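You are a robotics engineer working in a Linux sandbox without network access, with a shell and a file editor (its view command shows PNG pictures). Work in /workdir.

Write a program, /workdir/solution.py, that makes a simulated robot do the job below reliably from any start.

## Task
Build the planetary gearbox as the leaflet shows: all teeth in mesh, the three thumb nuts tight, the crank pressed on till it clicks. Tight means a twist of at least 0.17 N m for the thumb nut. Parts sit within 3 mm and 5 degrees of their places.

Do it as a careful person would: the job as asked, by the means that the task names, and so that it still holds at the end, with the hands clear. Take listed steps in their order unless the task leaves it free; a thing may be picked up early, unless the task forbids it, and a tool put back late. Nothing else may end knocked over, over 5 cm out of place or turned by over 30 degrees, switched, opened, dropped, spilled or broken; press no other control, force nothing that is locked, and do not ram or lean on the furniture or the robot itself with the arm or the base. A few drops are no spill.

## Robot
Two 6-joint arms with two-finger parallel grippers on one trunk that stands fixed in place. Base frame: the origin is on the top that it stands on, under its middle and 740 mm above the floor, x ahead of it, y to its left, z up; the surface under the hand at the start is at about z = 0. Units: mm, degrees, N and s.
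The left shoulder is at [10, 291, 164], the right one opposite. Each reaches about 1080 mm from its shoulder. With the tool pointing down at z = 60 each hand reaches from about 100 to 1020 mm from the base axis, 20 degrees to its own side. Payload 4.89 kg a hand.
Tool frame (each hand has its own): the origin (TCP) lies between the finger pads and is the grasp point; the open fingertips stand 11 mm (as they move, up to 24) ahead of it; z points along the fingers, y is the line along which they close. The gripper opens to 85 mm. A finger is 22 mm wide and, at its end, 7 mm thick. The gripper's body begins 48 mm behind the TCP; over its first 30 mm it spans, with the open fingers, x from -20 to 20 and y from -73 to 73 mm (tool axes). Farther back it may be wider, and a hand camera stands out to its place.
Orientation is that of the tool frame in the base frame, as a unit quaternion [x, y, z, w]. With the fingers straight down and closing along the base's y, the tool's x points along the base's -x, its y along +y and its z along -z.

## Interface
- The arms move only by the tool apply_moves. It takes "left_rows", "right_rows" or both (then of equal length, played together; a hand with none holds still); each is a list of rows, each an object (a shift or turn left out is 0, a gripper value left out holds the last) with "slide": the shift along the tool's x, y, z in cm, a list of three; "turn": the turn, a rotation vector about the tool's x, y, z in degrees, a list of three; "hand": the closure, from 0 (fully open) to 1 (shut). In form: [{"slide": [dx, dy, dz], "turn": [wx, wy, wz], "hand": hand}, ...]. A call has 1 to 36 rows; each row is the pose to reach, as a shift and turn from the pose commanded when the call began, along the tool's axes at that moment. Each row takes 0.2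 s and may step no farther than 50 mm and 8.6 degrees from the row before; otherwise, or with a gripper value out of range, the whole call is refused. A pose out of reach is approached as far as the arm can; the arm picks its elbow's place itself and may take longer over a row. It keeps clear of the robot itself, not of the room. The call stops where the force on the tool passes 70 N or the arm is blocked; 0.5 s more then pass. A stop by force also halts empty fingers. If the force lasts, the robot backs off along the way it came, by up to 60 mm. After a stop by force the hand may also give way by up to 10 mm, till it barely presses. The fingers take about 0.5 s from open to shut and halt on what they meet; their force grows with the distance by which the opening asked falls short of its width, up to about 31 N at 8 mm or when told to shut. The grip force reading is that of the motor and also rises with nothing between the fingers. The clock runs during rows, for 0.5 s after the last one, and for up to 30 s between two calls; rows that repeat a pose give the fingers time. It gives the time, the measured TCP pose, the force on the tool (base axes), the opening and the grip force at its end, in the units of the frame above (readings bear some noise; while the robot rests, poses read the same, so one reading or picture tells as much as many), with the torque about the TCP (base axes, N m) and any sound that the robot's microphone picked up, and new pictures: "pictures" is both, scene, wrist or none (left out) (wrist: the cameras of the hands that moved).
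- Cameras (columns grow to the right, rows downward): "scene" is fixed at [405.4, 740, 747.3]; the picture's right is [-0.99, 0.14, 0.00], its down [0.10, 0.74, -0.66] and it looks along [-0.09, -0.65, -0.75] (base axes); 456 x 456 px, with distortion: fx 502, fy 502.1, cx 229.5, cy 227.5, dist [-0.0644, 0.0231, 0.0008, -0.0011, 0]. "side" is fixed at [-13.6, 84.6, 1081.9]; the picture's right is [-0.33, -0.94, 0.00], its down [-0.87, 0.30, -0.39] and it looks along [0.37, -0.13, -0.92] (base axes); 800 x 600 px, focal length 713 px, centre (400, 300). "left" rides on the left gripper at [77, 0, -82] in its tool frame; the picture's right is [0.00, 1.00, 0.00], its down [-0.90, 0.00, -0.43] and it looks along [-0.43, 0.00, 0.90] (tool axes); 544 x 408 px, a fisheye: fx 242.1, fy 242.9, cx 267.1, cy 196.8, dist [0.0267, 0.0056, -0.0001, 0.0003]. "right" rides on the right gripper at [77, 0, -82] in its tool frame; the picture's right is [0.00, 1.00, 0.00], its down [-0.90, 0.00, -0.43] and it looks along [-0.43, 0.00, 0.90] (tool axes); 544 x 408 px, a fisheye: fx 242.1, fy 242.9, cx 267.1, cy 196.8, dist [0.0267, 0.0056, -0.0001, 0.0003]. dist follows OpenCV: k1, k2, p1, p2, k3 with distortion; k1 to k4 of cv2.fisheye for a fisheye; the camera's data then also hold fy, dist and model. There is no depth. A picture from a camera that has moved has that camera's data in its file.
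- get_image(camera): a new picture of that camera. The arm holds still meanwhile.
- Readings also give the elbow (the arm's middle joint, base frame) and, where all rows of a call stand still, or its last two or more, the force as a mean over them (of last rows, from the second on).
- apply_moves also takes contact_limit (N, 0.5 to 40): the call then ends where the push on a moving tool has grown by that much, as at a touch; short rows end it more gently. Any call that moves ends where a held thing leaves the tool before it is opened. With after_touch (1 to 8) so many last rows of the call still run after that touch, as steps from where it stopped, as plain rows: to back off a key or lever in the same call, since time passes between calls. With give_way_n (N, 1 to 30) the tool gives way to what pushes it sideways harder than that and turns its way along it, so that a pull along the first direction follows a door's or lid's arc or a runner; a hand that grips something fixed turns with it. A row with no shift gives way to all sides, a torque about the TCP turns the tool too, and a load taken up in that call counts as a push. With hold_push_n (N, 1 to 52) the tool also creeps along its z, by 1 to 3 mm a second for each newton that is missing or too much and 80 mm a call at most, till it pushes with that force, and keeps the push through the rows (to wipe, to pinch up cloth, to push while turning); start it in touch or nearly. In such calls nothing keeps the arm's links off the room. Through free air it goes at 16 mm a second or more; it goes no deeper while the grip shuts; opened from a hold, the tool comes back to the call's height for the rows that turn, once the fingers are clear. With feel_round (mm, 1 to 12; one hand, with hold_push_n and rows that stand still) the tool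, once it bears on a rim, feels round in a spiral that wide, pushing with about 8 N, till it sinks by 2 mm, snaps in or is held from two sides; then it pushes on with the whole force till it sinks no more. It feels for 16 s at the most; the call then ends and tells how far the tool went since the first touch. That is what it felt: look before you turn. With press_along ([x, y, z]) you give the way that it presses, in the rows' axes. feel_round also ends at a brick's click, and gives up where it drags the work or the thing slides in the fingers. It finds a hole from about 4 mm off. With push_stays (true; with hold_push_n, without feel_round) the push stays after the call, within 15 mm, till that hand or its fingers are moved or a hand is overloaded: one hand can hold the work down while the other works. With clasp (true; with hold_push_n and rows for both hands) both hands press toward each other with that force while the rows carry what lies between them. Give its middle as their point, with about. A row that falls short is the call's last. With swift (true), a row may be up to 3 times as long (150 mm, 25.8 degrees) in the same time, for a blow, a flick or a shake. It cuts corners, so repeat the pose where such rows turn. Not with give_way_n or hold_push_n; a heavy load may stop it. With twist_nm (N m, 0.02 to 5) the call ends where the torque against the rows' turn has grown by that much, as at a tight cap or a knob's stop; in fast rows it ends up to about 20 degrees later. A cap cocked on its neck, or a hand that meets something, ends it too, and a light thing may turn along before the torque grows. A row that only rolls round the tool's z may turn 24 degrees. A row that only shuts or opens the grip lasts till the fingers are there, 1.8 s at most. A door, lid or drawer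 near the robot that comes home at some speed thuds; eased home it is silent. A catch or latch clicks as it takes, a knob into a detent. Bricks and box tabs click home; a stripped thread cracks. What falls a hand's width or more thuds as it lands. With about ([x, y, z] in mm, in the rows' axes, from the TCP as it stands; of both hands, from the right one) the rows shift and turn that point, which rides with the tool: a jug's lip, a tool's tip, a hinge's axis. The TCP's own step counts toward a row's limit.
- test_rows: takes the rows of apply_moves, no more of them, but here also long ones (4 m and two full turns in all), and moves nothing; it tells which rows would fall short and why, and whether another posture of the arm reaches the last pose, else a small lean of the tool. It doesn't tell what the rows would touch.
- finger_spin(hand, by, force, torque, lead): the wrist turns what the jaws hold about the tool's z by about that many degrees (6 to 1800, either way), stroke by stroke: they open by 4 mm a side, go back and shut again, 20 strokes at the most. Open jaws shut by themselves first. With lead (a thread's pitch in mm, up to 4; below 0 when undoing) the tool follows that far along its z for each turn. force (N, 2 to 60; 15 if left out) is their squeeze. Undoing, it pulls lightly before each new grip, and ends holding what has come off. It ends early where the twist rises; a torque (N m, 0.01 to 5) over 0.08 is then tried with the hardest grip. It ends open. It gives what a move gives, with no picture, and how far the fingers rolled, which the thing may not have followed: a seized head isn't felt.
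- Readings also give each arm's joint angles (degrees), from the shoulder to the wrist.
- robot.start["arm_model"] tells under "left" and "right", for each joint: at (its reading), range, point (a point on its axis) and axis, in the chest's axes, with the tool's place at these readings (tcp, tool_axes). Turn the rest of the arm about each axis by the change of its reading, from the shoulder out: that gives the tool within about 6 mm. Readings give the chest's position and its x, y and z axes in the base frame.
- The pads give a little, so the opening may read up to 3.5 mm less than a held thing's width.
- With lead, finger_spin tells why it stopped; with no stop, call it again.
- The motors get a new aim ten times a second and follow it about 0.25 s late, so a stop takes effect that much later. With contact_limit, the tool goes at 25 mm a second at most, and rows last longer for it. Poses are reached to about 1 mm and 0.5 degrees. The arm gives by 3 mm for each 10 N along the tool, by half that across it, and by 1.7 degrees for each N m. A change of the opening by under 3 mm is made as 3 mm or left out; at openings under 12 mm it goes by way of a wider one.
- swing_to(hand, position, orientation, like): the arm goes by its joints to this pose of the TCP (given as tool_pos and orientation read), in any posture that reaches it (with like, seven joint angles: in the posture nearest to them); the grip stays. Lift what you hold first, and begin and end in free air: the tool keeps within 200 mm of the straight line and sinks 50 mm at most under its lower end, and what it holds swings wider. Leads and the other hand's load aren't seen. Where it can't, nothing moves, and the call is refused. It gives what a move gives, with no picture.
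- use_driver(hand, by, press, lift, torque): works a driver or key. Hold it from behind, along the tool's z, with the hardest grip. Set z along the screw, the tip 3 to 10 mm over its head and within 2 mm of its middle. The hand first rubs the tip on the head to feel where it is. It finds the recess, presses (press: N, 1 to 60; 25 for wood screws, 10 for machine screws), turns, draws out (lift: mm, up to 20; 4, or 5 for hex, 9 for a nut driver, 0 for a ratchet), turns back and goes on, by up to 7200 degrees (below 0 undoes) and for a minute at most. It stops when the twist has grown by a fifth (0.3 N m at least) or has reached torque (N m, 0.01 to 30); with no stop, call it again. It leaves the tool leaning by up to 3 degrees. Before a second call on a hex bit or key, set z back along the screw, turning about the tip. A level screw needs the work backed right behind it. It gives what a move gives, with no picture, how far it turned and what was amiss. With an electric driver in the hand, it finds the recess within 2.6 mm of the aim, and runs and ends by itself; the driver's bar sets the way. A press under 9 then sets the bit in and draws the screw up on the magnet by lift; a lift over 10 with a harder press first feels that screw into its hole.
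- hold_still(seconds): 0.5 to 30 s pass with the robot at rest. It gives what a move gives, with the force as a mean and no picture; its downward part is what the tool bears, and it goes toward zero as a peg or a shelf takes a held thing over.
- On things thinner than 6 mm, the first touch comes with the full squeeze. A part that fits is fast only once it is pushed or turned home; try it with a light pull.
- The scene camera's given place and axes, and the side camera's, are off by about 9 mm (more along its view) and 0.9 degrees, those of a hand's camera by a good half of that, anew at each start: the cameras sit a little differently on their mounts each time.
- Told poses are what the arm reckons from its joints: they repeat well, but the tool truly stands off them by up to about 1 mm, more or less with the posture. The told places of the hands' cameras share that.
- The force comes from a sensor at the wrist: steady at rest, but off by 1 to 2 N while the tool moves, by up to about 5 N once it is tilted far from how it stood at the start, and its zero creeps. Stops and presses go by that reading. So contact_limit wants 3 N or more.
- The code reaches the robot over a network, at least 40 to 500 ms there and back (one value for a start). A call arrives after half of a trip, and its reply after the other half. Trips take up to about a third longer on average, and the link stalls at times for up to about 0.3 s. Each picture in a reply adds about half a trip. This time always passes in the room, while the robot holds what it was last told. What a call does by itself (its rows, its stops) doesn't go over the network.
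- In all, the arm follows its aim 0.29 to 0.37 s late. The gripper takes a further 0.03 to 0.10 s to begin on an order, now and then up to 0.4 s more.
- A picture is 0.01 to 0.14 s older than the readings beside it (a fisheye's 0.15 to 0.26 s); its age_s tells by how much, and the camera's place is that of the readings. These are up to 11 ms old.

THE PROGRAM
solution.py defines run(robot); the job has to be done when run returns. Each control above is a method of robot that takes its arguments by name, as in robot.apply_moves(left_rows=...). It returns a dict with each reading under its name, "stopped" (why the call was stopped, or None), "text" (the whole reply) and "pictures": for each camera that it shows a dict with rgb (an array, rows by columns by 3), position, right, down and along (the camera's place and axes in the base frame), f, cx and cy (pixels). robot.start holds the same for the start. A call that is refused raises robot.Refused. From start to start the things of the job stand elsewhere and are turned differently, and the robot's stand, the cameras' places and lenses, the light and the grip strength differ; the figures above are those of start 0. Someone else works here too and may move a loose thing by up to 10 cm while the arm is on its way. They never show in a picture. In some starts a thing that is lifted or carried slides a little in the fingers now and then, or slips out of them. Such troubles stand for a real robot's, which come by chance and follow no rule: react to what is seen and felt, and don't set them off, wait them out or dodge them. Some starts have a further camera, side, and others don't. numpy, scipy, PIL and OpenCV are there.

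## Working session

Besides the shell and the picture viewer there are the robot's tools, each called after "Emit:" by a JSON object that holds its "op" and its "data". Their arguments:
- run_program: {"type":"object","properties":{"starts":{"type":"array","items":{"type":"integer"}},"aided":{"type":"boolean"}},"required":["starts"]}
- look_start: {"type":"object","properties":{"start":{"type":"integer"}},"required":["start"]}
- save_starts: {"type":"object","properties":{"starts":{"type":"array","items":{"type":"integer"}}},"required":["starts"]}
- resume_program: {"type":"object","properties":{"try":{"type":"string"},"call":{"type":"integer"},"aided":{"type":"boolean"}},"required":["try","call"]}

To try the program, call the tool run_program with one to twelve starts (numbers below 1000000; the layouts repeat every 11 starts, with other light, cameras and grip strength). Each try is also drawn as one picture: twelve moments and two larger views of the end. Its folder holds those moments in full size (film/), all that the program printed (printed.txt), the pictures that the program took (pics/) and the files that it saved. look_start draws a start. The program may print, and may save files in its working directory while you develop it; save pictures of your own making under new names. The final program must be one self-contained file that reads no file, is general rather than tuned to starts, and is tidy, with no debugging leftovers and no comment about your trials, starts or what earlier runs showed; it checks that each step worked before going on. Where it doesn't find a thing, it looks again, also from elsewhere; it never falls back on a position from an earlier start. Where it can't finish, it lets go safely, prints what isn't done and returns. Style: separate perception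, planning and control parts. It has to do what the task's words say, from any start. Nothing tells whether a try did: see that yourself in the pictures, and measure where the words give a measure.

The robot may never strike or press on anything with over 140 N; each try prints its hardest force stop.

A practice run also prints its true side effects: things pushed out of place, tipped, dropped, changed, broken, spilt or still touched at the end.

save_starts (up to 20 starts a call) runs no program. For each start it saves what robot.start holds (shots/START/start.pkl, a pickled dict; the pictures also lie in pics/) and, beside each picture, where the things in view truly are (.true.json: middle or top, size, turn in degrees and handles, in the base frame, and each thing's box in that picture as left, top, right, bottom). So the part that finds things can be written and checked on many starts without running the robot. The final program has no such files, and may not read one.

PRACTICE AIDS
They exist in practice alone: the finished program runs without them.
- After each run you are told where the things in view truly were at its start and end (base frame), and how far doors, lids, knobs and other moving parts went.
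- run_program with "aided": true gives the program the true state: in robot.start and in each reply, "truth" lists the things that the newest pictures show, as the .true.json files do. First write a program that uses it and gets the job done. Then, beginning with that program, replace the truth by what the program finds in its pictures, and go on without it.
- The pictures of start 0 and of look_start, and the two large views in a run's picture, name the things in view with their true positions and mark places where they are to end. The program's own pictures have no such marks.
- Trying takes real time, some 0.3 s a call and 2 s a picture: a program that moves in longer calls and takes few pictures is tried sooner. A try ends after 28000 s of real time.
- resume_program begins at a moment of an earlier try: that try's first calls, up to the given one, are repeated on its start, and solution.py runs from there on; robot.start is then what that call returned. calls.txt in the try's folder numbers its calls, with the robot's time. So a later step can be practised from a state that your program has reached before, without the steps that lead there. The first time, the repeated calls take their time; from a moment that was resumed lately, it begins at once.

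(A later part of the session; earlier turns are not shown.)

View /workdir/shots/0/pics/000_side.png

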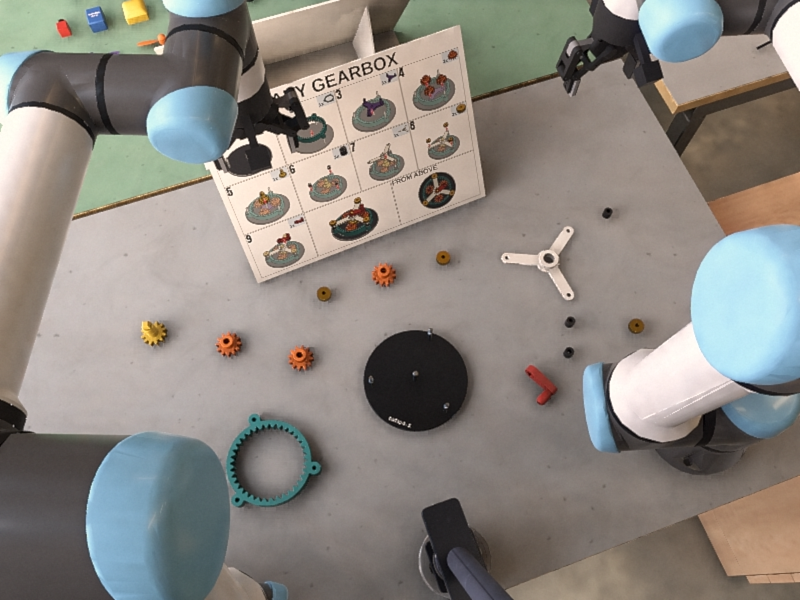

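```bash
cd /workdir; python3 -c "
import json,glob,os,pickle
for s in range(20):
    things={}
    fs=sorted(glob.glob(f'shots/{s}/pics/*.true.json'))
    st=pickle.load(open(f'shots/{s}/start.pkl','rb'))
    print('== start',s,[os.path.basename(f)[4:-10] for f in fs], st['left_tool_pos'],st['left_orientation'],st['right_tool_pos'],st['right_orientation'],st['chest position'], st['pictures']['scene']['position'], st['pictures']['scene']['rgb'].shape, st['pictures']['left']['rgb'].shape, st['pictures']['left']['f'])
    t=json.load(open(fs[0]))
    if s<12:
      for x in t['things']:
        print('   ',x['name'],x['centre'],x['size'],x['yaw'],x['tilt'],x['foot_top_z'], {k:v for k,v in x.items() if k not in ('name','centre','size','yaw','tilt','foot_top_z','box')})
"
```

```text
== start 0 ['left', 'right', 'scene', 'side'] [554.6, 84.2, 294.8] [0.0, 1.0, 0.0, 0.0] [536.2, -415.5, 261.3] [0.0, 1.0, 0.0, 0.0] [-0.2, -0.0, 164.0] [405.4 740.  747.3] (456, 456, 3) (408, 544, 3) 242.1
    gearbox base [270.0, -40.0, 29.0] [164.0, 164.0, 58.0] -129.0 0 [0.0, 58.0] {}
    ring gear [228.0, 211.0, 10.0] [138.0, 140.0, 20.0] -87.0 0 [0.0, 20.0] {}
    planet carrier [278.0, 391.0, 14.0] [82.0, 74.0, 28.0] 121.0 0 [0.0, 28.0] {}
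    planet gear [364.0, 120.0, 12.0] [41.0, 41.0, 24.0] 125.0 0 [0.0, 24.0] {}
    planet gear [458.0, -52.0, 12.0] [41.0, 41.0, 24.0] 120.0 0 [0.0, 24.0] {}
    planet gear [425.0, 222.0, 12.0] [41.0, 41.0, 24.0] -76.0 0 [0.0, 24.0] {}
    sun gear [483.0, 331.0, 26.0] [41.0, 41.0, 52.0] 122.0 0 [0.0, 52.0] {}
    spacer [277.0, -308.0, 8.0] [15.0, 14.0, 15.0] -152.0 0 [0.0, 15.0] {}
    spacer [439.0, -453.0, 8.0] [15.0, 14.0, 15.0] -97.0 0 [0.0, 15.0] {}
    spacer [230.0, -285.0, 8.0] [15.0, 14.0, 15.0] -114.0 0 [0.0, 15.0] {}
    bearing bridge [374.0, -323.0, 7.0] [137.0, 121.0, 14.0] 96.0 0 [0.0, 14.0] {}
    thumb nut [457.0, 53.0, 7.0] [24.0, 23.0, 13.0] 112.0 0 [0.0, 13.0] {}
    thumb nut [235.0, -406.0, 7.0] [24.0, 23.0, 13.0] 118.0 0 [0.0, 13.0] {}
    thumb nut [453.0, -155.0, 7.0] [24.0, 23.0, 13.0] -26.0 0 [0.0, 13.0] {}
    crank [197.0, -214.0, 10.0] [58.0, 24.0, 36.0] -153.0 90 [-5.0, 25.0] {}
    gearbox leaflet [624.0, -52.0, 133.0] [420.0, 193.0, 265.0] -86.0 0 [0.0, 265.0] {}
== start 1 ['left', 'right', 'scene', 'side'] [532.7, 175.5, 294.5] [0.002, 1.0, 0.0, 0.0] [556.9, -251.7, 302.4] [0.0, 1.0, 0.0, 0.0] [-0.1, 0.1, 164.0] [  51.9 -225.3 1135.8] (456, 456, 3) (408, 544, 3) 242.1
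    gearbox base [297.0, 93.0, 29.0] [164.0, 164.0, 58.0] -81.0 0 [0.0, 58.0] {}
    ring gear [318.0, 296.0, 10.0] [138.0, 140.0, 20.0] -87.0 0 [0.0, 20.0] {}
    planet carrier [259.0, 439.0, 14.0] [82.0, 74.0, 28.0] -177.0 0 [0.0, 28.0] {}
    planet gear [443.0, 202.0, 12.0] [41.0, 41.0, 24.0] -74.0 0 [0.0, 24.0] {}
    planet gear [397.0, 573.0, 12.0] [41.0, 41.0, 24.0] -151.0 0 [0.0, 24.0] {}
    planet gear [474.0, 449.0, 12.0] [41.0, 41.0, 24.0] -26.0 0 [0.0, 24.0] {}
    sun gear [97.0, 139.0, 26.0] [41.0, 41.0, 52.0] -119.0 0 [0.0, 52.0] {}
    spacer [168.0, 9.0, 8.0] [15.0, 14.0, 15.0] -35.0 0 [0.0, 15.0] {}
    spacer [193.0, -33.0, 8.0] [15.0, 14.0, 15.0] -40.0 0 [0.0, 15.0] {}
    spacer [205.0, -280.0, 8.0] [15.0, 14.0, 15.0] -159.0 0 [0.0, 15.0] {}
    bearing bridge [395.0, -122.0, 7.0] [137.0, 121.0, 14.0] 23.0 0 [0.0, 14.0] {}
    thumb nut [241.0, -171.0, 7.0] [24.0, 23.0, 13.0] 52.0 0 [0.0, 13.0] {}
    thumb nut [349.0, -310.0, 7.0] [24.0, 23.0, 13.0] -73.0 0 [0.0, 13.0] {}
    thumb nut [464.0, 138.0, 7.0] [24.0, 23.0, 13.0] -150.0 0 [0.0, 13.0] {}
    crank [380.0, -391.0, 10.0] [58.0, 24.0, 36.0] 157.0 90 [-5.0, 25.0] {}
    gearbox leaflet [634.0, 70.0, 133.0] [420.0, 193.0, 265.0] -90.0 0 [0.0, 265.0] {}
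== start 2 ['left', 'right', 'scene', 'side'] [476.1, 372.2, 336.1] [0.0, 1.0, 0.0, 0.0] [555.4, -78.2, 276.7] [0.0, 1.0, 0.001, 0.0] [-0.1, -0.0, 163.9] [ 315.8 -787.3  682.6] (456, 456, 3) (408, 544, 3) 242.1
    gearbox base [286.0, 29.0, 29.0] [164.0, 164.0, 58.0] 96.0 0 [0.0, 58.0] {}
    ring gear [229.0, 219.0, 10.0] [138.0, 140.0, 20.0] 94.0 0 [0.0, 20.0] {}
    planet carrier [395.0, 258.0, 14.0] [82.0, 74.0, 28.0] 64.0 0 [0.0, 28.0] {}
    planet gear [239.0, 347.0, 12.0] [41.0, 41.0, 24.0] -83.0 0 [0.0, 24.0] {}
    planet gear [382.0, -108.0, 12.0] [41.0, 41.0, 24.0] -96.0 0 [0.0, 24.0] {}
    planet gear [87.0, 159.0, 12.0] [41.0, 41.0, 24.0] 147.0 0 [0.0, 24.0] {}
    sun gear [360.0, 459.0, 26.0] [41.0, 41.0, 52.0] -45.0 0 [0.0, 52.0] {}
    spacer [334.0, -128.0, 8.0] [15.0, 14.0, 15.0] 94.0 0 [0.0, 15.0] {}
    spacer [432.0, 37.0, 8.0] [15.0, 14.0, 15.0] 136.0 0 [0.0, 15.0] {}
    spacer [228.0, -397.0, 8.0] [15.0, 14.0, 15.0] -13.0 0 [0.0, 15.0] {}
    bearing bridge [306.0, -238.0, 7.0] [137.0, 121.0, 14.0] 89.0 0 [0.0, 14.0] {}
    thumb nut [123.0, -194.0, 7.0] [24.0, 23.0, 13.0] -144.0 0 [0.0, 13.0] {}
    thumb nut [441.0, 136.0, 7.0] [24.0, 23.0, 13.0] -61.0 0 [0.0, 13.0] {}
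    thumb nut [152.0, 16.0, 7.0] [24.0, 23.0, 13.0] -47.0 0 [0.0, 13.0] {}
    crank [452.0, -340.0, 10.0] [58.0, 24.0, 36.0] -29.0 90 [-5.0, 25.0] {}
    gearbox leaflet [594.0, -2.0, 133.0] [420.0, 193.0, 265.0] -90.0 0 [0.0, 265.0] {}
== start 3 ['left', 'right', 'scene', 'side'] [522.1, 205.7, 316.3] [0.0, 1.0, 0.0, 0.0] [540.8, -150.6, 310.7] [0.0, 1.0, 0.001, 0.0] [-0.1, -0.0, 164.0] [1144.1  420.7 1059.7] (456, 456, 3) (408, 544, 3) 242.1
    gearbox base [315.0, -33.0, 29.0] [164.0, 164.0, 58.0] -89.0 0 [0.0, 58.0] {}
    ring gear [137.0, 168.0, 10.0] [138.0, 140.0, 20.0] 164.0 0 [0.0, 20.0] {}
    planet carrier [222.0, 475.0, 14.0] [82.0, 74.0, 28.0] 86.0 0 [0.0, 28.0] {}
    planet gear [406.0, 149.0, 12.0] [41.0, 41.0, 24.0] 2.0 0 [0.0, 24.0] {}
    planet gear [451.0, 79.0, 12.0] [41.0, 41.0, 24.0] 80.0 0 [0.0, 24.0] {}
    planet gear [322.0, 253.0, 12.0] [41.0, 41.0, 24.0] 174.0 0 [0.0, 24.0] {}
    sun gear [245.0, 322.0, 26.0] [41.0, 41.0, 52.0] -156.0 0 [0.0, 52.0] {}
    spacer [473.0, -400.0, 8.0] [15.0, 14.0, 15.0] -125.0 0 [0.0, 15.0] {}
    spacer [187.0, -13.0, 8.0] [15.0, 14.0, 15.0] 15.0 0 [0.0, 15.0] {}
    spacer [464.0, -102.0, 8.0] [15.0, 14.0, 15.0] -171.0 0 [0.0, 15.0] {}
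    bearing bridge [380.0, -289.0, 7.0] [137.0, 121.0, 14.0] -4.0 0 [0.0, 14.0] {}
    thumb nut [237.0, -280.0, 7.0] [24.0, 23.0, 13.0] -30.0 0 [0.0, 13.0] {}
    thumb nut [104.0, -214.0, 7.0] [24.0, 23.0, 13.0] -133.0 0 [0.0, 13.0] {}
    thumb nut [176.0, -157.0, 7.0] [24.0, 23.0, 13.0] 162.0 0 [0.0, 13.0] {}
    crank [259.0, -421.0, 10.0] [58.0, 24.0, 36.0] 150.0 90 [-5.0, 25.0] {}
    gearbox leaflet [614.0, -36.0, 133.0] [420.0, 193.0, 265.0] -90.0 0 [0.0, 265.0] {}
== start 4 ['left', 'right', 'scene', 'side'] [536.3, 165.0, 337.4] [0.0, 1.0, 0.0, 0.0] [553.9, -359.2, 245.5] [0.0, 1.0, 0.0, -0.001] [0.1, 0.0, 163.9] [161.8 847.5 786.3] (456, 456, 3) (408, 544, 3) 242.1
    gearbox base [207.0, -31.0, 29.0] [164.0, 164.0, 58.0] 177.0 0 [0.0, 58.0] {}
    ring gear [94.0, 180.0, 10.0] [138.0, 140.0, 20.0] -42.0 0 [0.0, 20.0] {}
    planet carrier [182.0, 520.0, 14.0] [82.0, 74.0, 28.0] -103.0 0 [0.0, 28.0] {}
    planet gear [375.0, -86.0, 12.0] [41.0, 41.0, 24.0] 158.0 0 [0.0, 24.0] {}
    planet gear [385.0, 118.0, 12.0] [41.0, 41.0, 24.0] -60.0 0 [0.0, 24.0] {}
    planet gear [490.0, 498.0, 12.0] [41.0, 41.0, 24.0] -35.0 0 [0.0, 24.0] {}
    sun gear [200.0, 382.0, 26.0] [41.0, 41.0, 52.0] -93.0 0 [0.0, 52.0] {}
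    spacer [400.0, -28.0, 8.0] [15.0, 14.0, 15.0] -3.0 0 [0.0, 15.0] {}
    spacer [421.0, -190.0, 8.0] [15.0, 14.0, 15.0] -180.0 0 [0.0, 15.0] {}
    spacer [366.0, -253.0, 8.0] [15.0, 14.0, 15.0] -128.0 0 [0.0, 15.0] {}
    bearing bridge [343.0, -357.0, 7.0] [137.0, 121.0, 14.0] -92.0 0 [0.0, 14.0] {}
    thumb nut [216.0, -334.0, 7.0] [24.0, 23.0, 13.0] 98.0 0 [0.0, 13.0] {}
    thumb nut [302.0, -154.0, 7.0] [24.0, 23.0, 13.0] 158.0 0 [0.0, 13.0] {}
    thumb nut [195.0, -268.0, 7.0] [24.0, 23.0, 13.0] -162.0 0 [0.0, 13.0] {}
    crank [294.0, -237.0, 10.0] [58.0, 24.0, 36.0] -93.0 90 [-5.0, 25.0] {}
    gearbox leaflet [571.0, 73.0, 133.0] [420.0, 193.0, 265.0] -93.0 0 [0.0, 265.0] {}
== start 5 ['left', 'right', 'scene', 'side'] [654.5, 423.4, 268.1] [0.0, 1.0, 0.0, 0.0] [527.9, -188.5, 279.2] [0.0, 1.0, 0.0, 0.0] [0.0, -0.0, 164.1] [  66.  -718.1  668.1] (456, 456, 3) (408, 544, 3) 242.1
    gearbox base [386.0, -71.0, 29.0] [164.0, 164.0, 58.0] 122.0 0 [0.0, 58.0] {}
    ring gear [351.0, 331.0, 10.0] [138.0, 140.0, 20.0] -91.0 0 [0.0, 20.0] {}
    planet carrier [103.0, 177.0, 14.0] [82.0, 74.0, 28.0] -132.0 0 [0.0, 28.0] {}
    planet gear [464.0, 391.0, 12.0] [41.0, 41.0, 24.0] 165.0 0 [0.0, 24.0] {}
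    planet gear [468.0, 205.0, 12.0] [41.0, 41.0, 24.0] -173.0 0 [0.0, 24.0] {}
    planet gear [221.0, 463.0, 12.0] [41.0, 41.0, 24.0] 58.0 0 [0.0, 24.0] {}
    sun gear [411.0, 134.0, 26.0] [41.0, 41.0, 52.0] -35.0 0 [0.0, 52.0] {}
    spacer [195.0, -263.0, 8.0] [15.0, 14.0, 15.0] 12.0 0 [0.0, 15.0] {}
    spacer [249.0, 222.0, 8.0] [15.0, 14.0, 15.0] 19.0 0 [0.0, 15.0] {}
    spacer [250.0, -191.0, 8.0] [15.0, 14.0, 15.0] -93.0 0 [0.0, 15.0] {}
    bearing bridge [404.0, -318.0, 7.0] [137.0, 121.0, 14.0] -79.0 0 [0.0, 14.0] {}
    thumb nut [227.0, -55.0, 7.0] [24.0, 23.0, 13.0] -50.0 0 [0.0, 13.0] {}
    thumb nut [160.0, -28.0, 7.0] [24.0, 23.0, 13.0] -167.0 0 [0.0, 13.0] {}
    thumb nut [234.0, 113.0, 7.0] [24.0, 23.0, 13.0] 171.0 0 [0.0, 13.0] {}
    crank [140.0, -207.0, 10.0] [58.0, 24.0, 36.0] 28.0 90 [-5.0, 25.0] {}
    gearbox leaflet [634.0, 70.0, 133.0] [420.0, 193.0, 265.0] -90.0 0 [0.0, 265.0] {}
== start 6 ['left', 'right', 'scene', 'side'] [515.1, 221.6, 340.0] [0.0, 1.0, -0.001, 0.0] [528.4, -188.1, 288.9] [0.0, 1.0, 0.0, 0.0] [0.1, -0.0, 164.0] [ 174.3 -788.2  771.6] (456, 456, 3) (408, 544, 3) 242.1
    gearbox base [276.0, 0.0, 29.0] [164.0, 164.0, 58.0] -79.0 0 [0.0, 58.0] {}
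    ring gear [329.0, 190.0, 10.0] [138.0, 140.0, 20.0] -91.0 0 [0.0, 20.0] {}
    planet carrier [543.0, 327.0, 14.0] [82.0, 74.0, 28.0] -92.0 0 [0.0, 28.0] {}
    planet gear [447.0, 141.0, 12.0] [41.0, 41.0, 24.0] 99.0 0 [0.0, 24.0] {}
    planet gear [490.0, 408.0, 12.0] [41.0, 41.0, 24.0] 177.0 0 [0.0, 24.0] {}
    planet gear [206.0, 167.0, 12.0] [41.0, 41.0, 24.0] 3.0 0 [0.0, 24.0] {}
    sun gear [139.0, 118.0, 26.0] [41.0, 41.0, 52.0] 171.0 0 [0.0, 52.0] {}
    spacer [429.0, -234.0, 8.0] [15.0, 14.0, 15.0] -4.0 0 [0.0, 15.0] {}
    spacer [244.0, -127.0, 8.0] [15.0, 14.0, 15.0] 141.0 0 [0.0, 15.0] {}
    spacer [120.0, -139.0, 8.0] [15.0, 14.0, 15.0] -7.0 0 [0.0, 15.0] {}
    bearing bridge [381.0, -357.0, 7.0] [137.0, 121.0, 14.0] -72.0 0 [0.0, 14.0] {}
    thumb nut [313.0, -169.0, 7.0] [24.0, 23.0, 13.0] -113.0 0 [0.0, 13.0] {}
    thumb nut [449.0, -45.0, 7.0] [24.0, 23.0, 13.0] -118.0 0 [0.0, 13.0] {}
    thumb nut [401.0, -140.0, 7.0] [24.0, 23.0, 13.0] 125.0 0 [0.0, 13.0] {}
    crank [245.0, -285.0, 10.0] [58.0, 24.0, 36.0] -121.0 90 [-5.0, 25.0] {}
    gearbox leaflet [616.0, 10.0, 133.0] [420.0, 193.0, 265.0] -83.0 0 [0.0, 265.0] {}
== start 7 ['left', 'right', 'scene', 'side'] [608.5, 260.7, 253.5] [0.002, 1.0, 0.0, 0.001] [513.6, -225.0, 324.3] [0.0, 1.0, 0.001, 0.0] [-0.1, -0.0, 164.1] [ 159.3 -841.4  760.6] (456, 456, 3) (408, 544, 3) 242.1
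    gearbox base [225.0, -78.0, 29.0] [164.0, 164.0, 58.0] 25.0 0 [0.0, 58.0] {}
    ring gear [372.0, 151.0, 10.0] [138.0, 140.0, 20.0] -88.0 0 [0.0, 20.0] {}
    planet carrier [551.0, 256.0, 14.0] [82.0, 74.0, 28.0] 153.0 0 [0.0, 28.0] {}
    planet gear [505.0, 367.0, 12.0] [41.0, 41.0, 24.0] 150.0 0 [0.0, 24.0] {}
    planet gear [386.0, -117.0, 12.0] [41.0, 41.0, 24.0] 95.0 0 [0.0, 24.0] {}
    planet gear [359.0, 294.0, 12.0] [41.0, 41.0, 24.0] -78.0 0 [0.0, 24.0] {}
    sun gear [201.0, 250.0, 26.0] [41.0, 41.0, 52.0] 30.0 0 [0.0, 52.0] {}
    spacer [348.0, -300.0, 8.0] [15.0, 14.0, 15.0] 71.0 0 [0.0, 15.0] {}
    spacer [228.0, -330.0, 8.0] [15.0, 14.0, 15.0] -178.0 0 [0.0, 15.0] {}
    spacer [220.0, -385.0, 8.0] [15.0, 14.0, 15.0] 20.0 0 [0.0, 15.0] {}
    bearing bridge [437.0, -422.0, 7.0] [137.0, 121.0, 14.0] 123.0 0 [0.0, 14.0] {}
    thumb nut [438.0, -235.0, 7.0] [24.0, 23.0, 13.0] 154.0 0 [0.0, 13.0] {}
    thumb nut [388.0, -36.0, 7.0] [24.0, 23.0, 13.0] -105.0 0 [0.0, 13.0] {}
    thumb nut [292.0, -402.0, 7.0] [24.0, 23.0, 13.0] 51.0 0 [0.0, 13.0] {}
    crank [178.0, -294.0, 10.0] [58.0, 24.0, 36.0] 93.0 90 [-5.0, 25.0] {}
    gearbox leaflet [640.0, -109.0, 133.0] [420.0, 193.0, 265.0] -90.0 0 [0.0, 265.0] {}
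== start 8 ['left', 'right', 'scene', 'side'] [511.3, 474.7, 316.8] [0.0, 1.0, 0.0, 0.0] [623.0, -150.4, 250.4] [-0.001, 1.0, 0.0, -0.001] [0.1, 0.0, 164.1] [1188.1  462.8 1016.6] (456, 456, 3) (408, 544, 3) 242.1
    gearbox base [187.0, 119.0, 29.0] [164.0, 164.0, 58.0] -88.0 0 [0.0, 58.0] {}
    ring gear [392.0, 294.0, 10.0] [138.0, 140.0, 20.0] -75.0 0 [0.0, 20.0] {}
    planet carrier [205.0, 545.0, 14.0] [82.0, 74.0, 28.0] 133.0 0 [0.0, 28.0] {}
    planet gear [439.0, 52.0, 12.0] [41.0, 41.0, 24.0] 41.0 0 [0.0, 24.0] {}
    planet gear [449.0, 478.0, 12.0] [41.0, 41.0, 24.0] -171.0 0 [0.0, 24.0] {}
    planet gear [326.0, 461.0, 12.0] [41.0, 41.0, 24.0] 98.0 0 [0.0, 24.0] {}
    sun gear [260.0, 338.0, 26.0] [41.0, 41.0, 52.0] -138.0 0 [0.0, 52.0] {}
    spacer [411.0, -87.0, 8.0] [15.0, 14.0, 15.0] -14.0 0 [0.0, 15.0] {}
    spacer [302.0, 13.0, 8.0] [15.0, 14.0, 15.0] 68.0 0 [0.0, 15.0] {}
    spacer [155.0, -38.0, 8.0] [15.0, 14.0, 15.0] -28.0 0 [0.0, 15.0] {}
    bearing bridge [161.0, -145.0, 7.0] [137.0, 121.0, 14.0] 91.0 0 [0.0, 14.0] {}
    thumb nut [379.0, -302.0, 7.0] [24.0, 23.0, 13.0] -18.0 0 [0.0, 13.0] {}
    thumb nut [331.0, -192.0, 7.0] [24.0, 23.0, 13.0] -106.0 0 [0.0, 13.0] {}
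    thumb nut [305.0, -271.0, 7.0] [24.0, 23.0, 13.0] 13.0 0 [0.0, 13.0] {}
    crank [351.0, -58.0, 10.0] [58.0, 24.0, 36.0] 15.0 90 [-5.0, 25.0] {}
    gearbox leaflet [629.0, 43.0, 133.0] [420.0, 193.0, 265.0] -91.0 0 [0.0, 265.0] {}
== start 9 ['left', 'right', 'scene', 'side'] [530.9, 181.2, 293.2] [0.0, 1.0, 0.0, 0.0] [594.7, -271.4, 342.3] [0.001, 1.0, 0.0, -0.001] [-0.2, -0.1, 164.2] [1088.3 -536.4 1086.5] (456, 456, 3) (408, 544, 3) 242.1
    gearbox base [278.0, -46.0, 29.0] [164.0, 164.0, 58.0] 165.0 0 [0.0, 58.0] {}
    ring gear [375.0, 218.0, 10.0] [138.0, 140.0, 20.0] 84.0 0 [0.0, 20.0] {}
    planet carrier [72.0, 113.0, 14.0] [82.0, 74.0, 28.0] -92.0 0 [0.0, 28.0] {}
    planet gear [560.0, 214.0, 12.0] [41.0, 41.0, 24.0] 147.0 0 [0.0, 24.0] {}
    planet gear [452.0, 43.0, 12.0] [41.0, 41.0, 24.0] -157.0 0 [0.0, 24.0] {}
    planet gear [468.0, 431.0, 12.0] [41.0, 41.0, 24.0] 29.0 0 [0.0, 24.0] {}
    sun gear [213.0, 246.0, 26.0] [41.0, 41.0, 52.0] -85.0 0 [0.0, 52.0] {}
    spacer [105.0, -118.0, 8.0] [15.0, 14.0, 15.0] 13.0 0 [0.0, 15.0] {}
    spacer [226.0, -338.0, 8.0] [15.0, 14.0, 15.0] 45.0 0 [0.0, 15.0] {}
    spacer [453.0, -147.0, 8.0] [15.0, 14.0, 15.0] 0.0 0 [0.0, 15.0] {}
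    bearing bridge [434.0, -409.0, 7.0] [137.0, 121.0, 14.0] 178.0 0 [0.0, 14.0] {}
    thumb nut [177.0, -406.0, 7.0] [24.0, 23.0, 13.0] -92.0 0 [0.0, 13.0] {}
    thumb nut [272.0, -190.0, 7.0] [24.0, 23.0, 13.0] 95.0 0 [0.0, 13.0] {}
    thumb nut [220.0, -215.0, 7.0] [24.0, 23.0, 13.0] -77.0 0 [0.0, 13.0] {}
    crank [306.0, -298.0, 10.0] [58.0, 24.0, 36.0] -62.0 90 [-5.0, 25.0] {}
    gearbox leaflet [611.0, -48.0, 133.0] [420.0, 193.0, 265.0] -95.0 0 [0.0, 265.0] {}
== start 10 ['left', 'right', 'scene', 'side'] [559.4, 42.3, 336.9] [0.0, 1.0, 0.0, 0.0] [528.3, -384.2, 287.7] [-0.001, 1.0, -0.002, 0.001] [-0.0, 0.1, 164.0] [1231.1 -172.8 1055.4] (456, 456, 3) (408, 544, 3) 242.1
    gearbox base [245.0, -60.0, 29.0] [164.0, 164.0, 58.0] 0.0 0 [0.0, 58.0] {}
    ring gear [181.0, 174.0, 10.0] [138.0, 140.0, 20.0] 74.0 0 [0.0, 20.0] {}
    planet carrier [502.0, 414.0, 14.0] [82.0, 74.0, 28.0] 119.0 0 [0.0, 28.0] {}
    planet gear [403.0, -90.0, 12.0] [41.0, 41.0, 24.0] 169.0 0 [0.0, 24.0] {}
    planet gear [419.0, 136.0, 12.0] [41.0, 41.0, 24.0] -122.0 0 [0.0, 24.0] {}
    planet gear [395.0, 330.0, 12.0] [41.0, 41.0, 24.0] 26.0 0 [0.0, 24.0] {}
    sun gear [318.0, 319.0, 26.0] [41.0, 41.0, 52.0] 125.0 0 [0.0, 52.0] {}
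    spacer [404.0, 2.0, 8.0] [15.0, 14.0, 15.0] -87.0 0 [0.0, 15.0] {}
    spacer [193.0, -356.0, 8.0] [15.0, 14.0, 15.0] 127.0 0 [0.0, 15.0] {}
    spacer [281.0, -255.0, 8.0] [15.0, 14.0, 15.0] -144.0 0 [0.0, 15.0] {}
    bearing bridge [421.0, -250.0, 7.0] [137.0, 121.0, 14.0] -99.0 0 [0.0, 14.0] {}
    thumb nut [498.0, -130.0, 7.0] [24.0, 23.0, 13.0] -134.0 0 [0.0, 13.0] {}
    thumb nut [244.0, -346.0, 7.0] [24.0, 23.0, 13.0] 9.0 0 [0.0, 13.0] {}
    thumb nut [419.0, -366.0, 7.0] [24.0, 23.0, 13.0] -13.0 0 [0.0, 13.0] {}
    crank [97.0, -283.0, 10.0] [58.0, 24.0, 36.0] -48.0 90 [-5.0, 25.0] {}
    gearbox leaflet [634.0, -30.0, 133.0] [420.0, 193.0, 265.0] -90.0 0 [0.0, 265.0] {}
== start 11 ['left', 'right', 'scene', 'side'] [539.0, 156.0, 317.5] [0.0, 1.0, 0.0, 0.0] [641.6, -490.3, 261.4] [0.0, 1.0, 0.0, 0.0] [-0.1, -0.0, 164.1] [-86.8   3.8 836.7] (456, 456, 3) (408, 544, 3) 242.1
    gearbox base [270.0, -40.0, 29.0] [164.0, 164.0, 58.0] -129.0 0 [0.0, 58.0] {}
    ring gear [228.0, 211.0, 10.0] [138.0, 140.0, 20.0] -87.0 0 [0.0, 20.0] {}
    planet carrier [278.0, 391.0, 14.0] [82.0, 74.0, 28.0] 121.0 0 [0.0, 28.0] {}
    planet gear [364.0, 120.0, 12.0] [41.0, 41.0, 24.0] 125.0 0 [0.0, 24.0] {}
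    planet gear [458.0, -52.0, 12.0] [41.0, 41.0, 24.0] 120.0 0 [0.0, 24.0] {}
    planet gear [425.0, 222.0, 12.0] [41.0, 41.0, 24.0] -76.0 0 [0.0, 24.0] {}
    sun gear [483.0, 331.0, 26.0] [41.0, 41.0, 52.0] 122.0 0 [0.0, 52.0] {}
    spacer [277.0, -308.0, 8.0] [15.0, 14.0, 15.0] -152.0 0 [0.0, 15.0] {}
    spacer [439.0, -453.0, 8.0] [15.0, 14.0, 15.0] -97.0 0 [0.0, 15.0] {}
    spacer [230.0, -285.0, 8.0] [15.0, 14.0, 15.0] -114.0 0 [0.0, 15.0] {}
    bearing bridge [374.0, -323.0, 7.0] [137.0, 121.0, 14.0] 96.0 0 [0.0, 14.0] {}
    thumb nut [457.0, 53.0, 7.0] [24.0, 23.0, 13.0] 112.0 0 [0.0, 13.0] {}
    thumb nut [235.0, -406.0, 7.0] [24.0, 23.0, 13.0] 118.0 0 [0.0, 13.0] {}
    thumb nut [453.0, -155.0, 7.0] [24.0, 23.0, 13.0] -26.0 0 [0.0, 13.0] {}
    crank [197.0, -214.0, 10.0] [58.0, 24.0, 36.0] -153.0 90 [-5.0, 25.0] {}
    gearbox leaflet [624.0, -52.0, 133.0] [420.0, 193.0, 265.0] -86.0 0 [0.0, 265.0] {}
== start 12 ['left', 'right', 'scene', 'side'] [607.4, 262.3, 277.1] [0.0, 1.0, 0.0, 0.0] [607.3, -261.1, 245.0] [0.0, 1.0, 0.0, 0.0] [-0.1, 0.2, 164.1] [  50.7 -166.9 1139.1] (456, 456, 3) (408, 544, 3) 242.1
== start 13 ['left', 'right', 'scene', 'side'] [469.9, 476.7, 267.8] [0.0, 1.0, 0.0, 0.0] [557.6, -62.6, 295.0] [0.0, 1.0, 0.001, 0.0] [0.1, -0.0, 164.2] [763.6 454.6 904.9] (456, 456, 3) (408, 544, 3) 242.1
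== start 14 ['left', 'right', 'scene', 'side'] [679.7, 384.8, 277.7] [0.0, 1.0, -0.001, 0.0] [580.1, -158.0, 277.8] [0.0, 1.0, 0.0, 0.0] [-0.0, -0.1, 164.1] [   3.8   68.6 1080. ] (456, 456, 3) (408, 544, 3) 242.1
== start 15 ['left', 'right', 'scene', 'side'] [550.1, 111.2, 267.1] [0.0, 1.0, 0.0, 0.001] [496.3, -261.6, 292.0] [0.0, 1.0, 0.0, 0.0] [-0.1, -0.1, 164.0] [ 157.  -773.1  690.7] (456, 456, 3) (408, 544, 3) 242.1
== start 16 ['left', 'right', 'scene', 'side'] [640.7, 293.5, 331.3] [0.0, 1.0, 0.0, 0.0] [544.6, -134.1, 336.2] [0.0, 1.0, 0.0, 0.0] [-0.0, -0.1, 163.9] [ 115.4   44.7 1072.7] (456, 456, 3) (408, 544, 3) 242.1
== start 17 ['left', 'right', 'scene', 'side'] [618.3, 342.1, 298.9] [0.0, 1.0, 0.0, 0.001] [538.1, -262.4, 338.8] [0.0, 1.0, 0.0, 0.0] [0.0, 0.0, 164.1] [926.  388.2 751.9] (456, 456, 3) (408, 544, 3) 242.1
== start 18 ['left', 'right', 'scene', 'side'] [664.1, 297.6, 275.2] [0.0, 1.0, 0.0, 0.001] [571.7, -261.8, 241.3] [0.0, 1.0, 0.0, -0.001] [0.1, 0.1, 164.1] [1141.7 -419.2 1137. ] (456, 456, 3) (408, 544, 3) 242.1
== start 19 ['left', 'right', 'scene', 'side'] [521.6, 397.5, 247.1] [0.001, 1.0, 0.0, 0.0] [473.7, -30.5, 340.5] [0.0, 1.0, 0.0, 0.0] [0.1, 0.2, 164.0] [930.  113.1 805.7] (456, 456, 3) (408, 544, 3) 242.1
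```

```bash
cd /workdir; mkdir -p dev/v; python3 -c "
from PIL import Image
import os
ims=[Image.open(f'shots/{s}/pics/000_scene.png').convert('RGB') for s in range(12)]
W=max(i.size[0] for i in ims);H=max(i.size[1] for i in ims)
m=Image.new('RGB',(W*4,H*3))
for k,i in enumerate(ims): m.paste(i,((k%4)*W,(k//4)*H))
m.save('dev/v/scenes.png'); print(m.size)
"
```

```text
(1824, 1368)
```

View /workdir/dev/v/scenes.png

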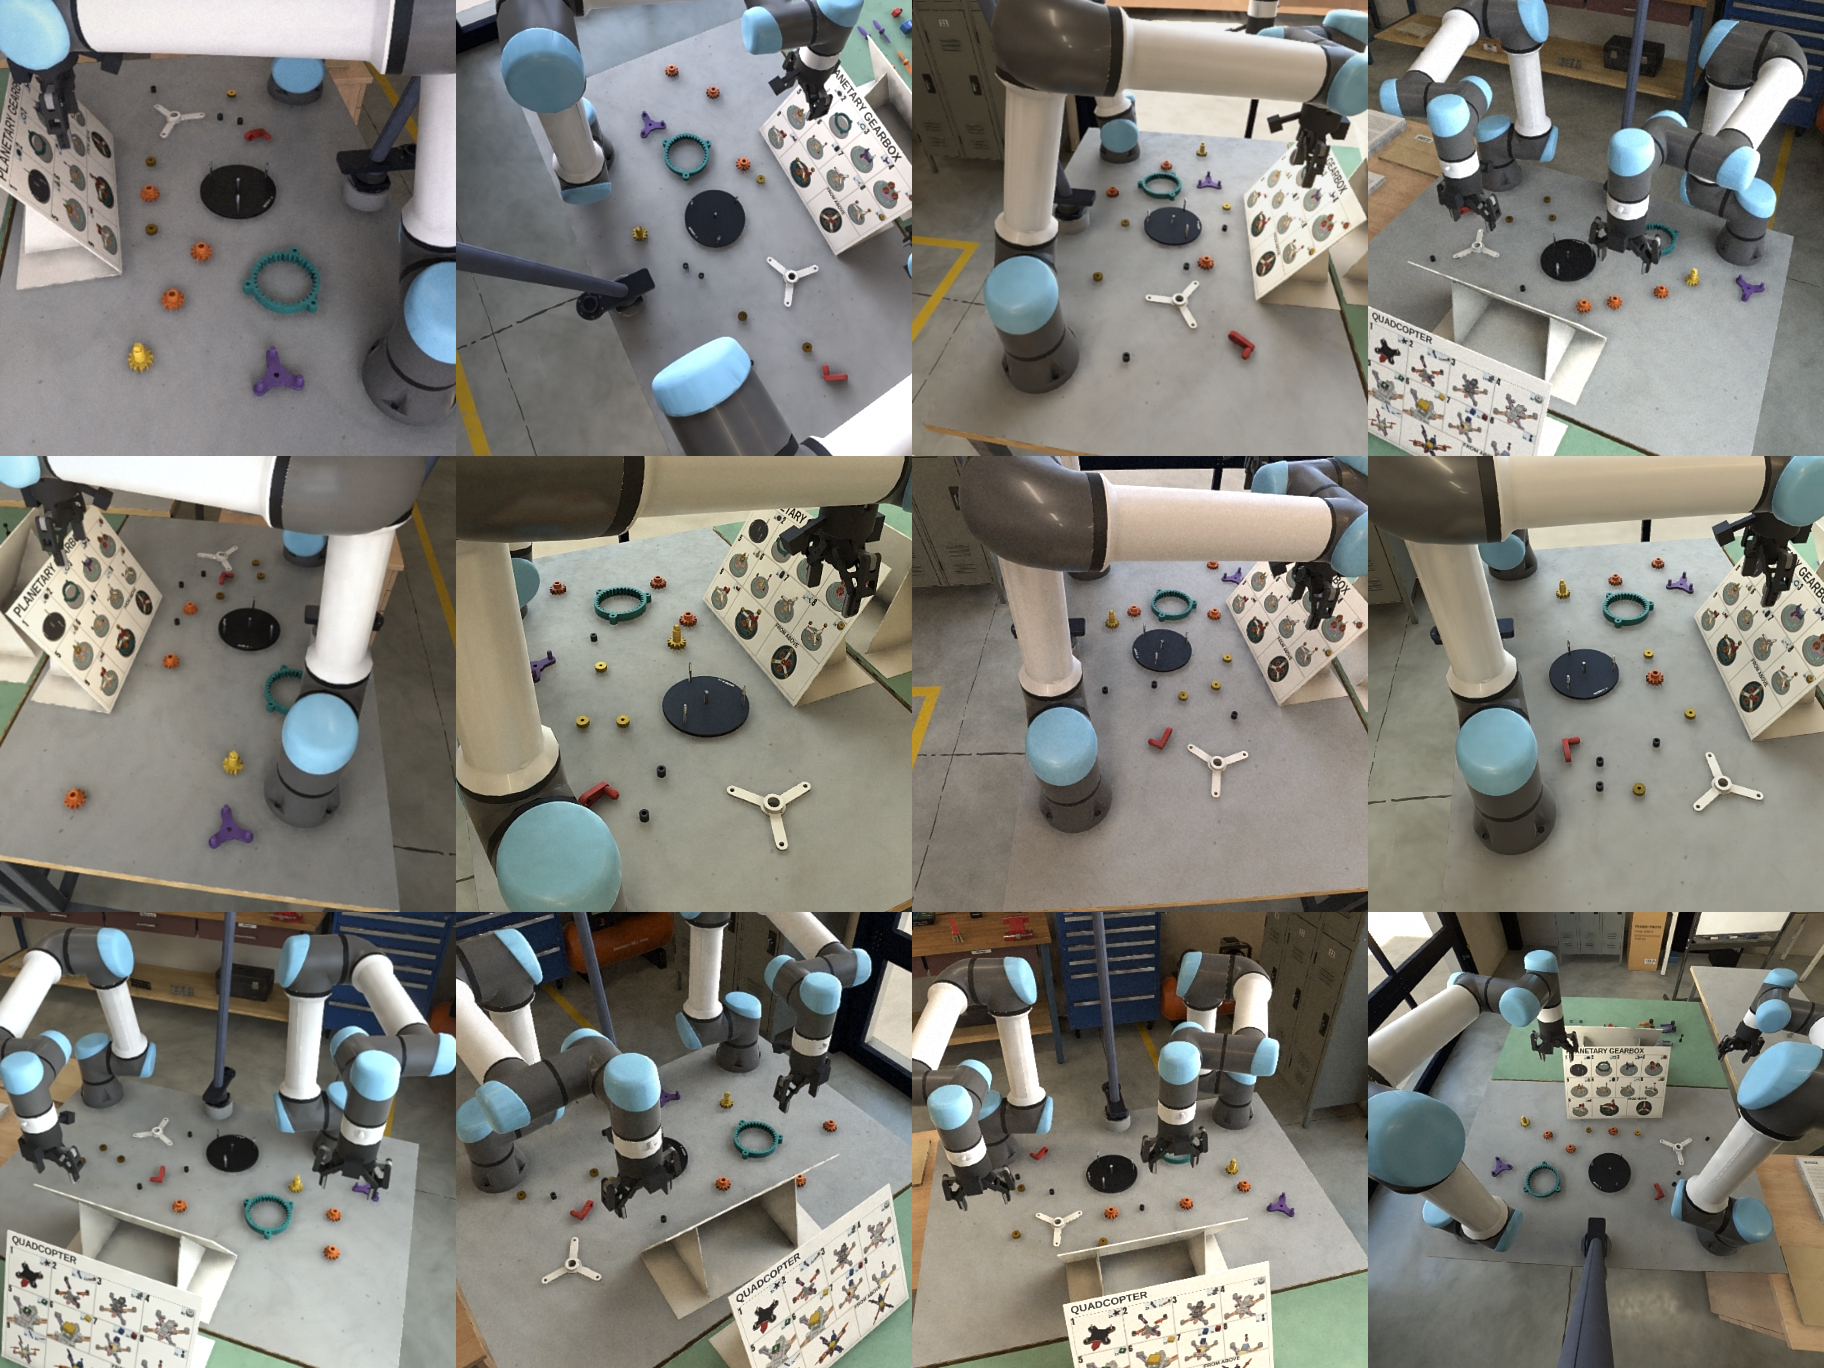

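```bash
cd /workdir; cat > dev/lib0.py <<'EOF'
import numpy as np, pickle, time, os, sys
from scipy.spatial.transform import Rotation as Rot

def down(yaw=0.0, tilt=0.0):
    return Rot.from_euler('z', yaw, degrees=True).as_matrix() @ Rot.from_euler('y', -tilt, degrees=True).as_matrix() @ np.diag([-1.0, 1.0, -1.0])

class Bot:
    def __init__(s, robot):
        s.r = robot; s.last = robot.start; s.n = 0; s.log = []
    def pose(s, h):
        return np.array(s.last[h+'_tool_pos'], float), Rot.from_quat(s.last[h+'_orientation']).as_matrix()
    def call(s, name, **kw):
        r = getattr(s.r, name)(**kw)
        if 'left_tool_pos' in r or 'right_tool_pos' in r:
            s.last = {**s.last, **r}
        return r
    def go(s, h, p, R=None, hand=None, step=45., **kw):
        p0, R0 = s.pose(h)
        if R is None: R = R0
        d = R0.T @ (np.array(p, float) - p0); w = Rot.from_matrix(R0.T @ R).as_rotvec(degrees=True)
        n = int(max(1, np.ceil(np.linalg.norm(d)/step), np.ceil(np.linalg.norm(w)/8.3)))
        rows = [dict(slide=list(d*k/n/10), turn=list(w*k/n)) for k in range(1, n+1)]
        if hand is not None:
            for r in rows: r['hand'] = hand
        r = s.call('apply_moves', **{h+'_rows': rows}, **kw)
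        if r['stopped']: print('stopped', r['stopped'])
        return r
    def snap(s, h, tag=''):
        r = s.call('get_image', camera=h)
        pic = dict(r['pictures'][h])
        if h in ('left', 'right'):
            pic['tool'] = s.pose(h)
        pic['tag'] = tag; pic['hand'] = h; pic['truth'] = r.get('truth')
        s.log.append(pic)
        return pic
    def save(s, name='log.pkl'):
        pickle.dump(s.log, open(name, 'wb'))
EOF
cat dev/lib0.py > solution.py; cat >> solution.py <<'EOF'

def run(robot):
    print(os.getcwd(), os.listdir('.'), sys.version, os.cpu_count())
    print([a for a in dir(robot) if not a.startswith('_')])
    b = Bot(robot)
    t0=time.time()
    r = b.go('right', [400,-415,300], down(0))
    print(r['text']); print(list(r.keys()))
    r = b.go('left', [400,60,300], down(0))
    # leaflet
    c = np.array([624.,-52,133]); u = np.array([0.07,-1,0]); u = np.array([np.cos(np.radians(-86)), np.sin(np.radians(-86)),0])
    fw = np.array([-u[1],u[0],0]); up = (193*fw+np.array([0,0,265.])); up/=np.linalg.norm(up)
    nrm = np.cross(u,up); print(nrm)
    R = down(4, 29)
    def at(pt, dist):
        cam = pt + nrm*dist
        return cam - R@np.array([77,0,-82.])
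    b.go('left', at(c,260), R); b.snap('left','all'); print(time.time()-t0)
    for v in (65,-20,-95):
        for w in (-150,-50,50,150):
            b.go('left', at(c+up*(v-15)+u*w,150), R); p=b.snap('left',f'{v},{w}')
            print(v,w,b.pose('left')[0], time.time()-t0)
    r=robot.get_image(camera='left'); print(r['text']); print(list(r.keys()))
    b.save()
EOF
```

```text
(no output)
```

Emit:
{"op": "run_program", "data": {"starts": [0], "aided": true}}

```text
start 0: the program ran to its end; ended at 25 s after 29 calls; force stops 0; side effects: none; picture: runs/002_start0/film.png
truly, at the start (base frame, mm): gearbox base middle [270.0, -40.0, 29.0], turned -129.0 degrees; ring gear middle [228.0, 211.0, 10.0], turned -87.0 degrees; planet carrier middle [278.0, 391.0, 14.0], turned 121.0 degrees; planet gear middle [364.0, 120.0, 12.0], turned 125.0 degrees; planet gear middle [458.0, -52.0, 12.0], turned 120.0 degrees; planet gear middle [425.0, 222.0, 12.0], turned -76.0 degrees; sun gear middle [483.0, 331.0, 26.0], turned 122.0 degrees; spacer middle [277.0, -308.0, 8.0], turned -152.0 degrees; spacer middle [439.0, -453.0, 8.0], turned -97.0 degrees; spacer middle [230.0, -285.0, 8.0], turned -114.0 degrees; bearing bridge middle [374.0, -323.0, 7.0], turned 96.0 degrees; thumb nut middle [457.0, 53.0, 7.0], turned 112.0 degrees; thumb nut middle [235.0, -406.0, 7.0], turned 118.0 degrees; thumb nut middle [453.0, -155.0, 7.0], turned -26.0 degrees; crank middle [197.0, -214.0, 10.0], turned -153.0 degrees; gearbox leaflet middle [624.0, -52.0, 133.0], turned -86.0 degrees
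truly, at the end (base frame, mm): gearbox base middle [270.0, -40.0, 29.0], turned -129.0 degrees; ring gear middle [228.0, 211.0, 10.0], turned -87.0 degrees; planet carrier middle [278.0, 391.0, 14.0], turned 121.0 degrees; planet gear middle [364.0, 120.0, 12.0], turned 125.0 degrees; planet gear middle [458.0, -52.0, 12.0], turned 120.0 degrees; planet gear middle [425.0, 222.0, 12.0], turned -76.0 degrees; sun gear middle [483.0, 331.0, 26.0], turned 122.0 degrees; spacer middle [277.0, -308.0, 8.0], turned -152.0 degrees; spacer middle [439.0, -453.0, 8.0], turned -97.0 degrees; spacer middle [230.0, -285.0, 8.0], turned -114.0 degrees; bearing bridge middle [374.0, -323.0, 7.0], turned 96.0 degrees; thumb nut middle [457.0, 53.0, 7.0], turned 112.0 degrees; thumb nut middle [235.0, -406.0, 7.0], turned 118.0 degrees; thumb nut middle [453.0, -155.0, 7.0], turned -26.0 degrees; crank middle [197.0, -214.0, 10.0], turned -153.0 degrees; gearbox leaflet middle [626.0, -53.0, 133.0], turned -86.0 degrees
/workdir/runs/002_start0 ['.link', 'solution.py', 'printed.txt', 'pics'] 3.13.15 (main, Aug  5 2026, 12:25:43) [GCC 15.3.0] 2
['Refused', 'start']
clock: 1.5
left_tool_pos: [554.6, 84.2, 294.7]
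left_orientation: [0.0, 1.0, 0.0, 0.0]
left_contact_force: [-0.1, 0.1, 0.1]
left_wrist_torque: [-0.01, -0.01, 0.0]
left_grip_width: 85.2
left_gripper_force: 0.1
left_joint angles: [21.2, 12.6, 0.0, 83.5, 96.1, 90.0, 21.2]
left_elbow: [144.0, 380.2, 579.1]
right_tool_pos: [399.4, -415.1, 299.7]
right_orientation: [0.0, 1.0, 0.0, 0.002]
right_contact_force: [0.0, -0.6, 0.4]
right_wrist_torque: [0.09, 0.0, -0.02]
right_grip_width: 85.2
right_gripper_force: 0.1
right_joint angles: [-22.5, -25.2, 0.0, 116.3, 91.3, 89.9, -22.5]
right_elbow: [-105.0, -344.0, 549.0]
right joints allow a turn about the tool's z of: [190.0, -150.0]
chest position: [-0.2, -0.0, 164.0]
chest axes: [[1.0, -0.0001, 0.0], [0.0001, 1.0, 0.0], [0.0, 0.0, 1.0]]
['stopped', 'text', 'clock', 'left_tool_pos', 'left_orientation', 'left_contact_force', 'left_wrist_torque', 'left_grip_width', 'left_gripper_force', 'left_joint angles', 'left_elbow', 'right_tool_pos', 'right_orientation', 'right_contact_force', 'right_wrist_torque', 'right_grip_width', 'right_gripper_force', 'right_joint angles', 'right_elbow', "right joints allow a turn about the tool's z of", 'chest position', 'chest axes', 'truth', 'pictures']
[-0.80637111 -0.05638696  0.58871568]
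2.141833543777466
65 -150 [629.3  98.8 227.2] 3.44030499458313
65 -50 [635.7  -1.  226.4] 4.40628719329834
65 50 [ 641.8 -101.   227.2] 5.395380020141602
65 150 [ 650.  -200.3  227.5] 6.327091693878174
-20 -150 [580.   95.7 157.4] 7.477904319763184
-20 -50 [585.3  -5.5 157.7] 8.297146558761597
-20 50 [ 592.9 -104.6  158.5] 9.12988543510437
-20 150 [ 600.1 -203.6  159.8] 10.069402933120728
-95 -150 [535.6  92.1  95. ] 11.412120580673218
-95 -50 [541.9  -7.7  98.5] 12.381202697753906
-95 50 [ 549.4 -107.7   97.9] 13.313295125961304
-95 150 [ 554.9 -207.    97.8] 14.27213978767395
taken
['stopped', 'text', 'taken', 'truth', 'pictures']
```

```bash
cd /workdir; ls runs/002_start0 runs/002_start0/pics | head -50; cat runs/002_start0/calls.txt | head -8; cat > dev/vis.py <<'EOF'
import numpy as np, cv2, pickle
def rect(pic, f=500, size=(900,700), R=None):
    """pinhole view of a fisheye picture"""
    K=np.array([[pic['f'],0,pic['cx']],[0,pic['fy'],pic['cy']],[0,0,1]])
    P=np.array([[f,0,size[0]/2],[0,f,size[1]/2],[0,0,1]])
    m1,m2=cv2.fisheye.initUndistortRectifyMap(K,np.array(pic['dist'],float),np.eye(3) if R is None else R,P,size,cv2.CV_32FC1)
    return cv2.remap(pic['rgb'],m1,m2,cv2.INTER_CUBIC)
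def save(name,img): cv2.imwrite('/workdir/dev/v/'+name+'.png',np.ascontiguousarray(img[...,::-1]))
def tile(ims,n):
    H=max(i.shape[0] for i in ims);W=max(i.shape[1] for i in ims)
    m=np.zeros((H*((len(ims)+n-1)//n),W*n,3),np.uint8)
    for k,i in enumerate(ims): m[(k//n)*H:(k//n)*H+i.shape[0],(k%n)*W:(k%n)*W+i.shape[1]]=i
    return m
def project(pic,P):
    P=np.asarray(P,float); d=P-pic['position']
    x=d@pic['right'];y=d@pic['down'];z=d@pic['along']
    r=np.hypot(x,y)+1e-9; th=np.arctan2(r,z); k=pic['dist']; t2=th*th
    td=th*(1+t2*(k[0]+t2*(k[1]+t2*(k[2]+t2*k[3]))))
    return np.stack([pic['cx']+pic['f']*td*x/r,pic['cy']+pic['fy']*td*y/r],-1)
def plane(pic,o,u,v,w,h,s):
    a,b=np.meshgrid((np.arange(int(w*s))+.5)/s-w/2,(np.arange(int(h*s))+.5)/s-h/2)
    uv=project(pic,np.array(o)+a[...,None]*np.array(u)+b[...,None]*np.array(v)).astype(np.float32)
    return cv2.remap(pic['rgb'],uv[...,0],uv[...,1],cv2.INTER_CUBIC)
EOF
cd dev; python3 -c "
from vis import *
L=pickle.load(open('../runs/002_start0/log.pkl','rb'))
c=np.array([624.,-52,133]);u = np.array([np.cos(np.radians(-86)), np.sin(np.radians(-86)),0])
fw = np.array([-u[1],u[0],0]); up = (193*fw+np.array([0,0,265.])); up/=np.linalg.norm(up)
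ims=[]
k=1
for v in (65,-20,-95):
  for w in (-150,-50,50,150):
    ims.append(plane(L[k],c+up*(v+(10 if v>0 else -5 if v>-50 else -20))+u*w,u,-up,120,110,3.8));k+=1
save('leaf',tile(ims,4))
"
```

```text
runs/002_start0:
calls.txt
film
film.png
log.pkl
pics
printed.txt
solution.py

runs/002_start0/pics:
000_left.json
000_left.png
000_right.json
000_right.png
000_scene.json
000_scene.png
000_side.json
000_side.png
004_left.json
004_left.png
007_left.json
007_left.png
009_left.json
009_left.png
011_left.json
011_left.png
013_left.json
013_left.png
016_left.json
016_left.png
018_left.json
018_left.png
020_left.json
020_left.png
022_left.json
022_left.png
025_left.json
025_left.png
027_left.json
027_left.png
029_left.json
029_left.png
031_left.json
031_left.png
032_left.json
032_left.png
1 1.5 s apply_moves
2 3.1 s apply_moves
3 4.6 s apply_moves
4 4.7 s get_image
5 6.5 s apply_moves
6 6.6 s get_image
7 8.1 s apply_moves
8 8.2 s get_image
```

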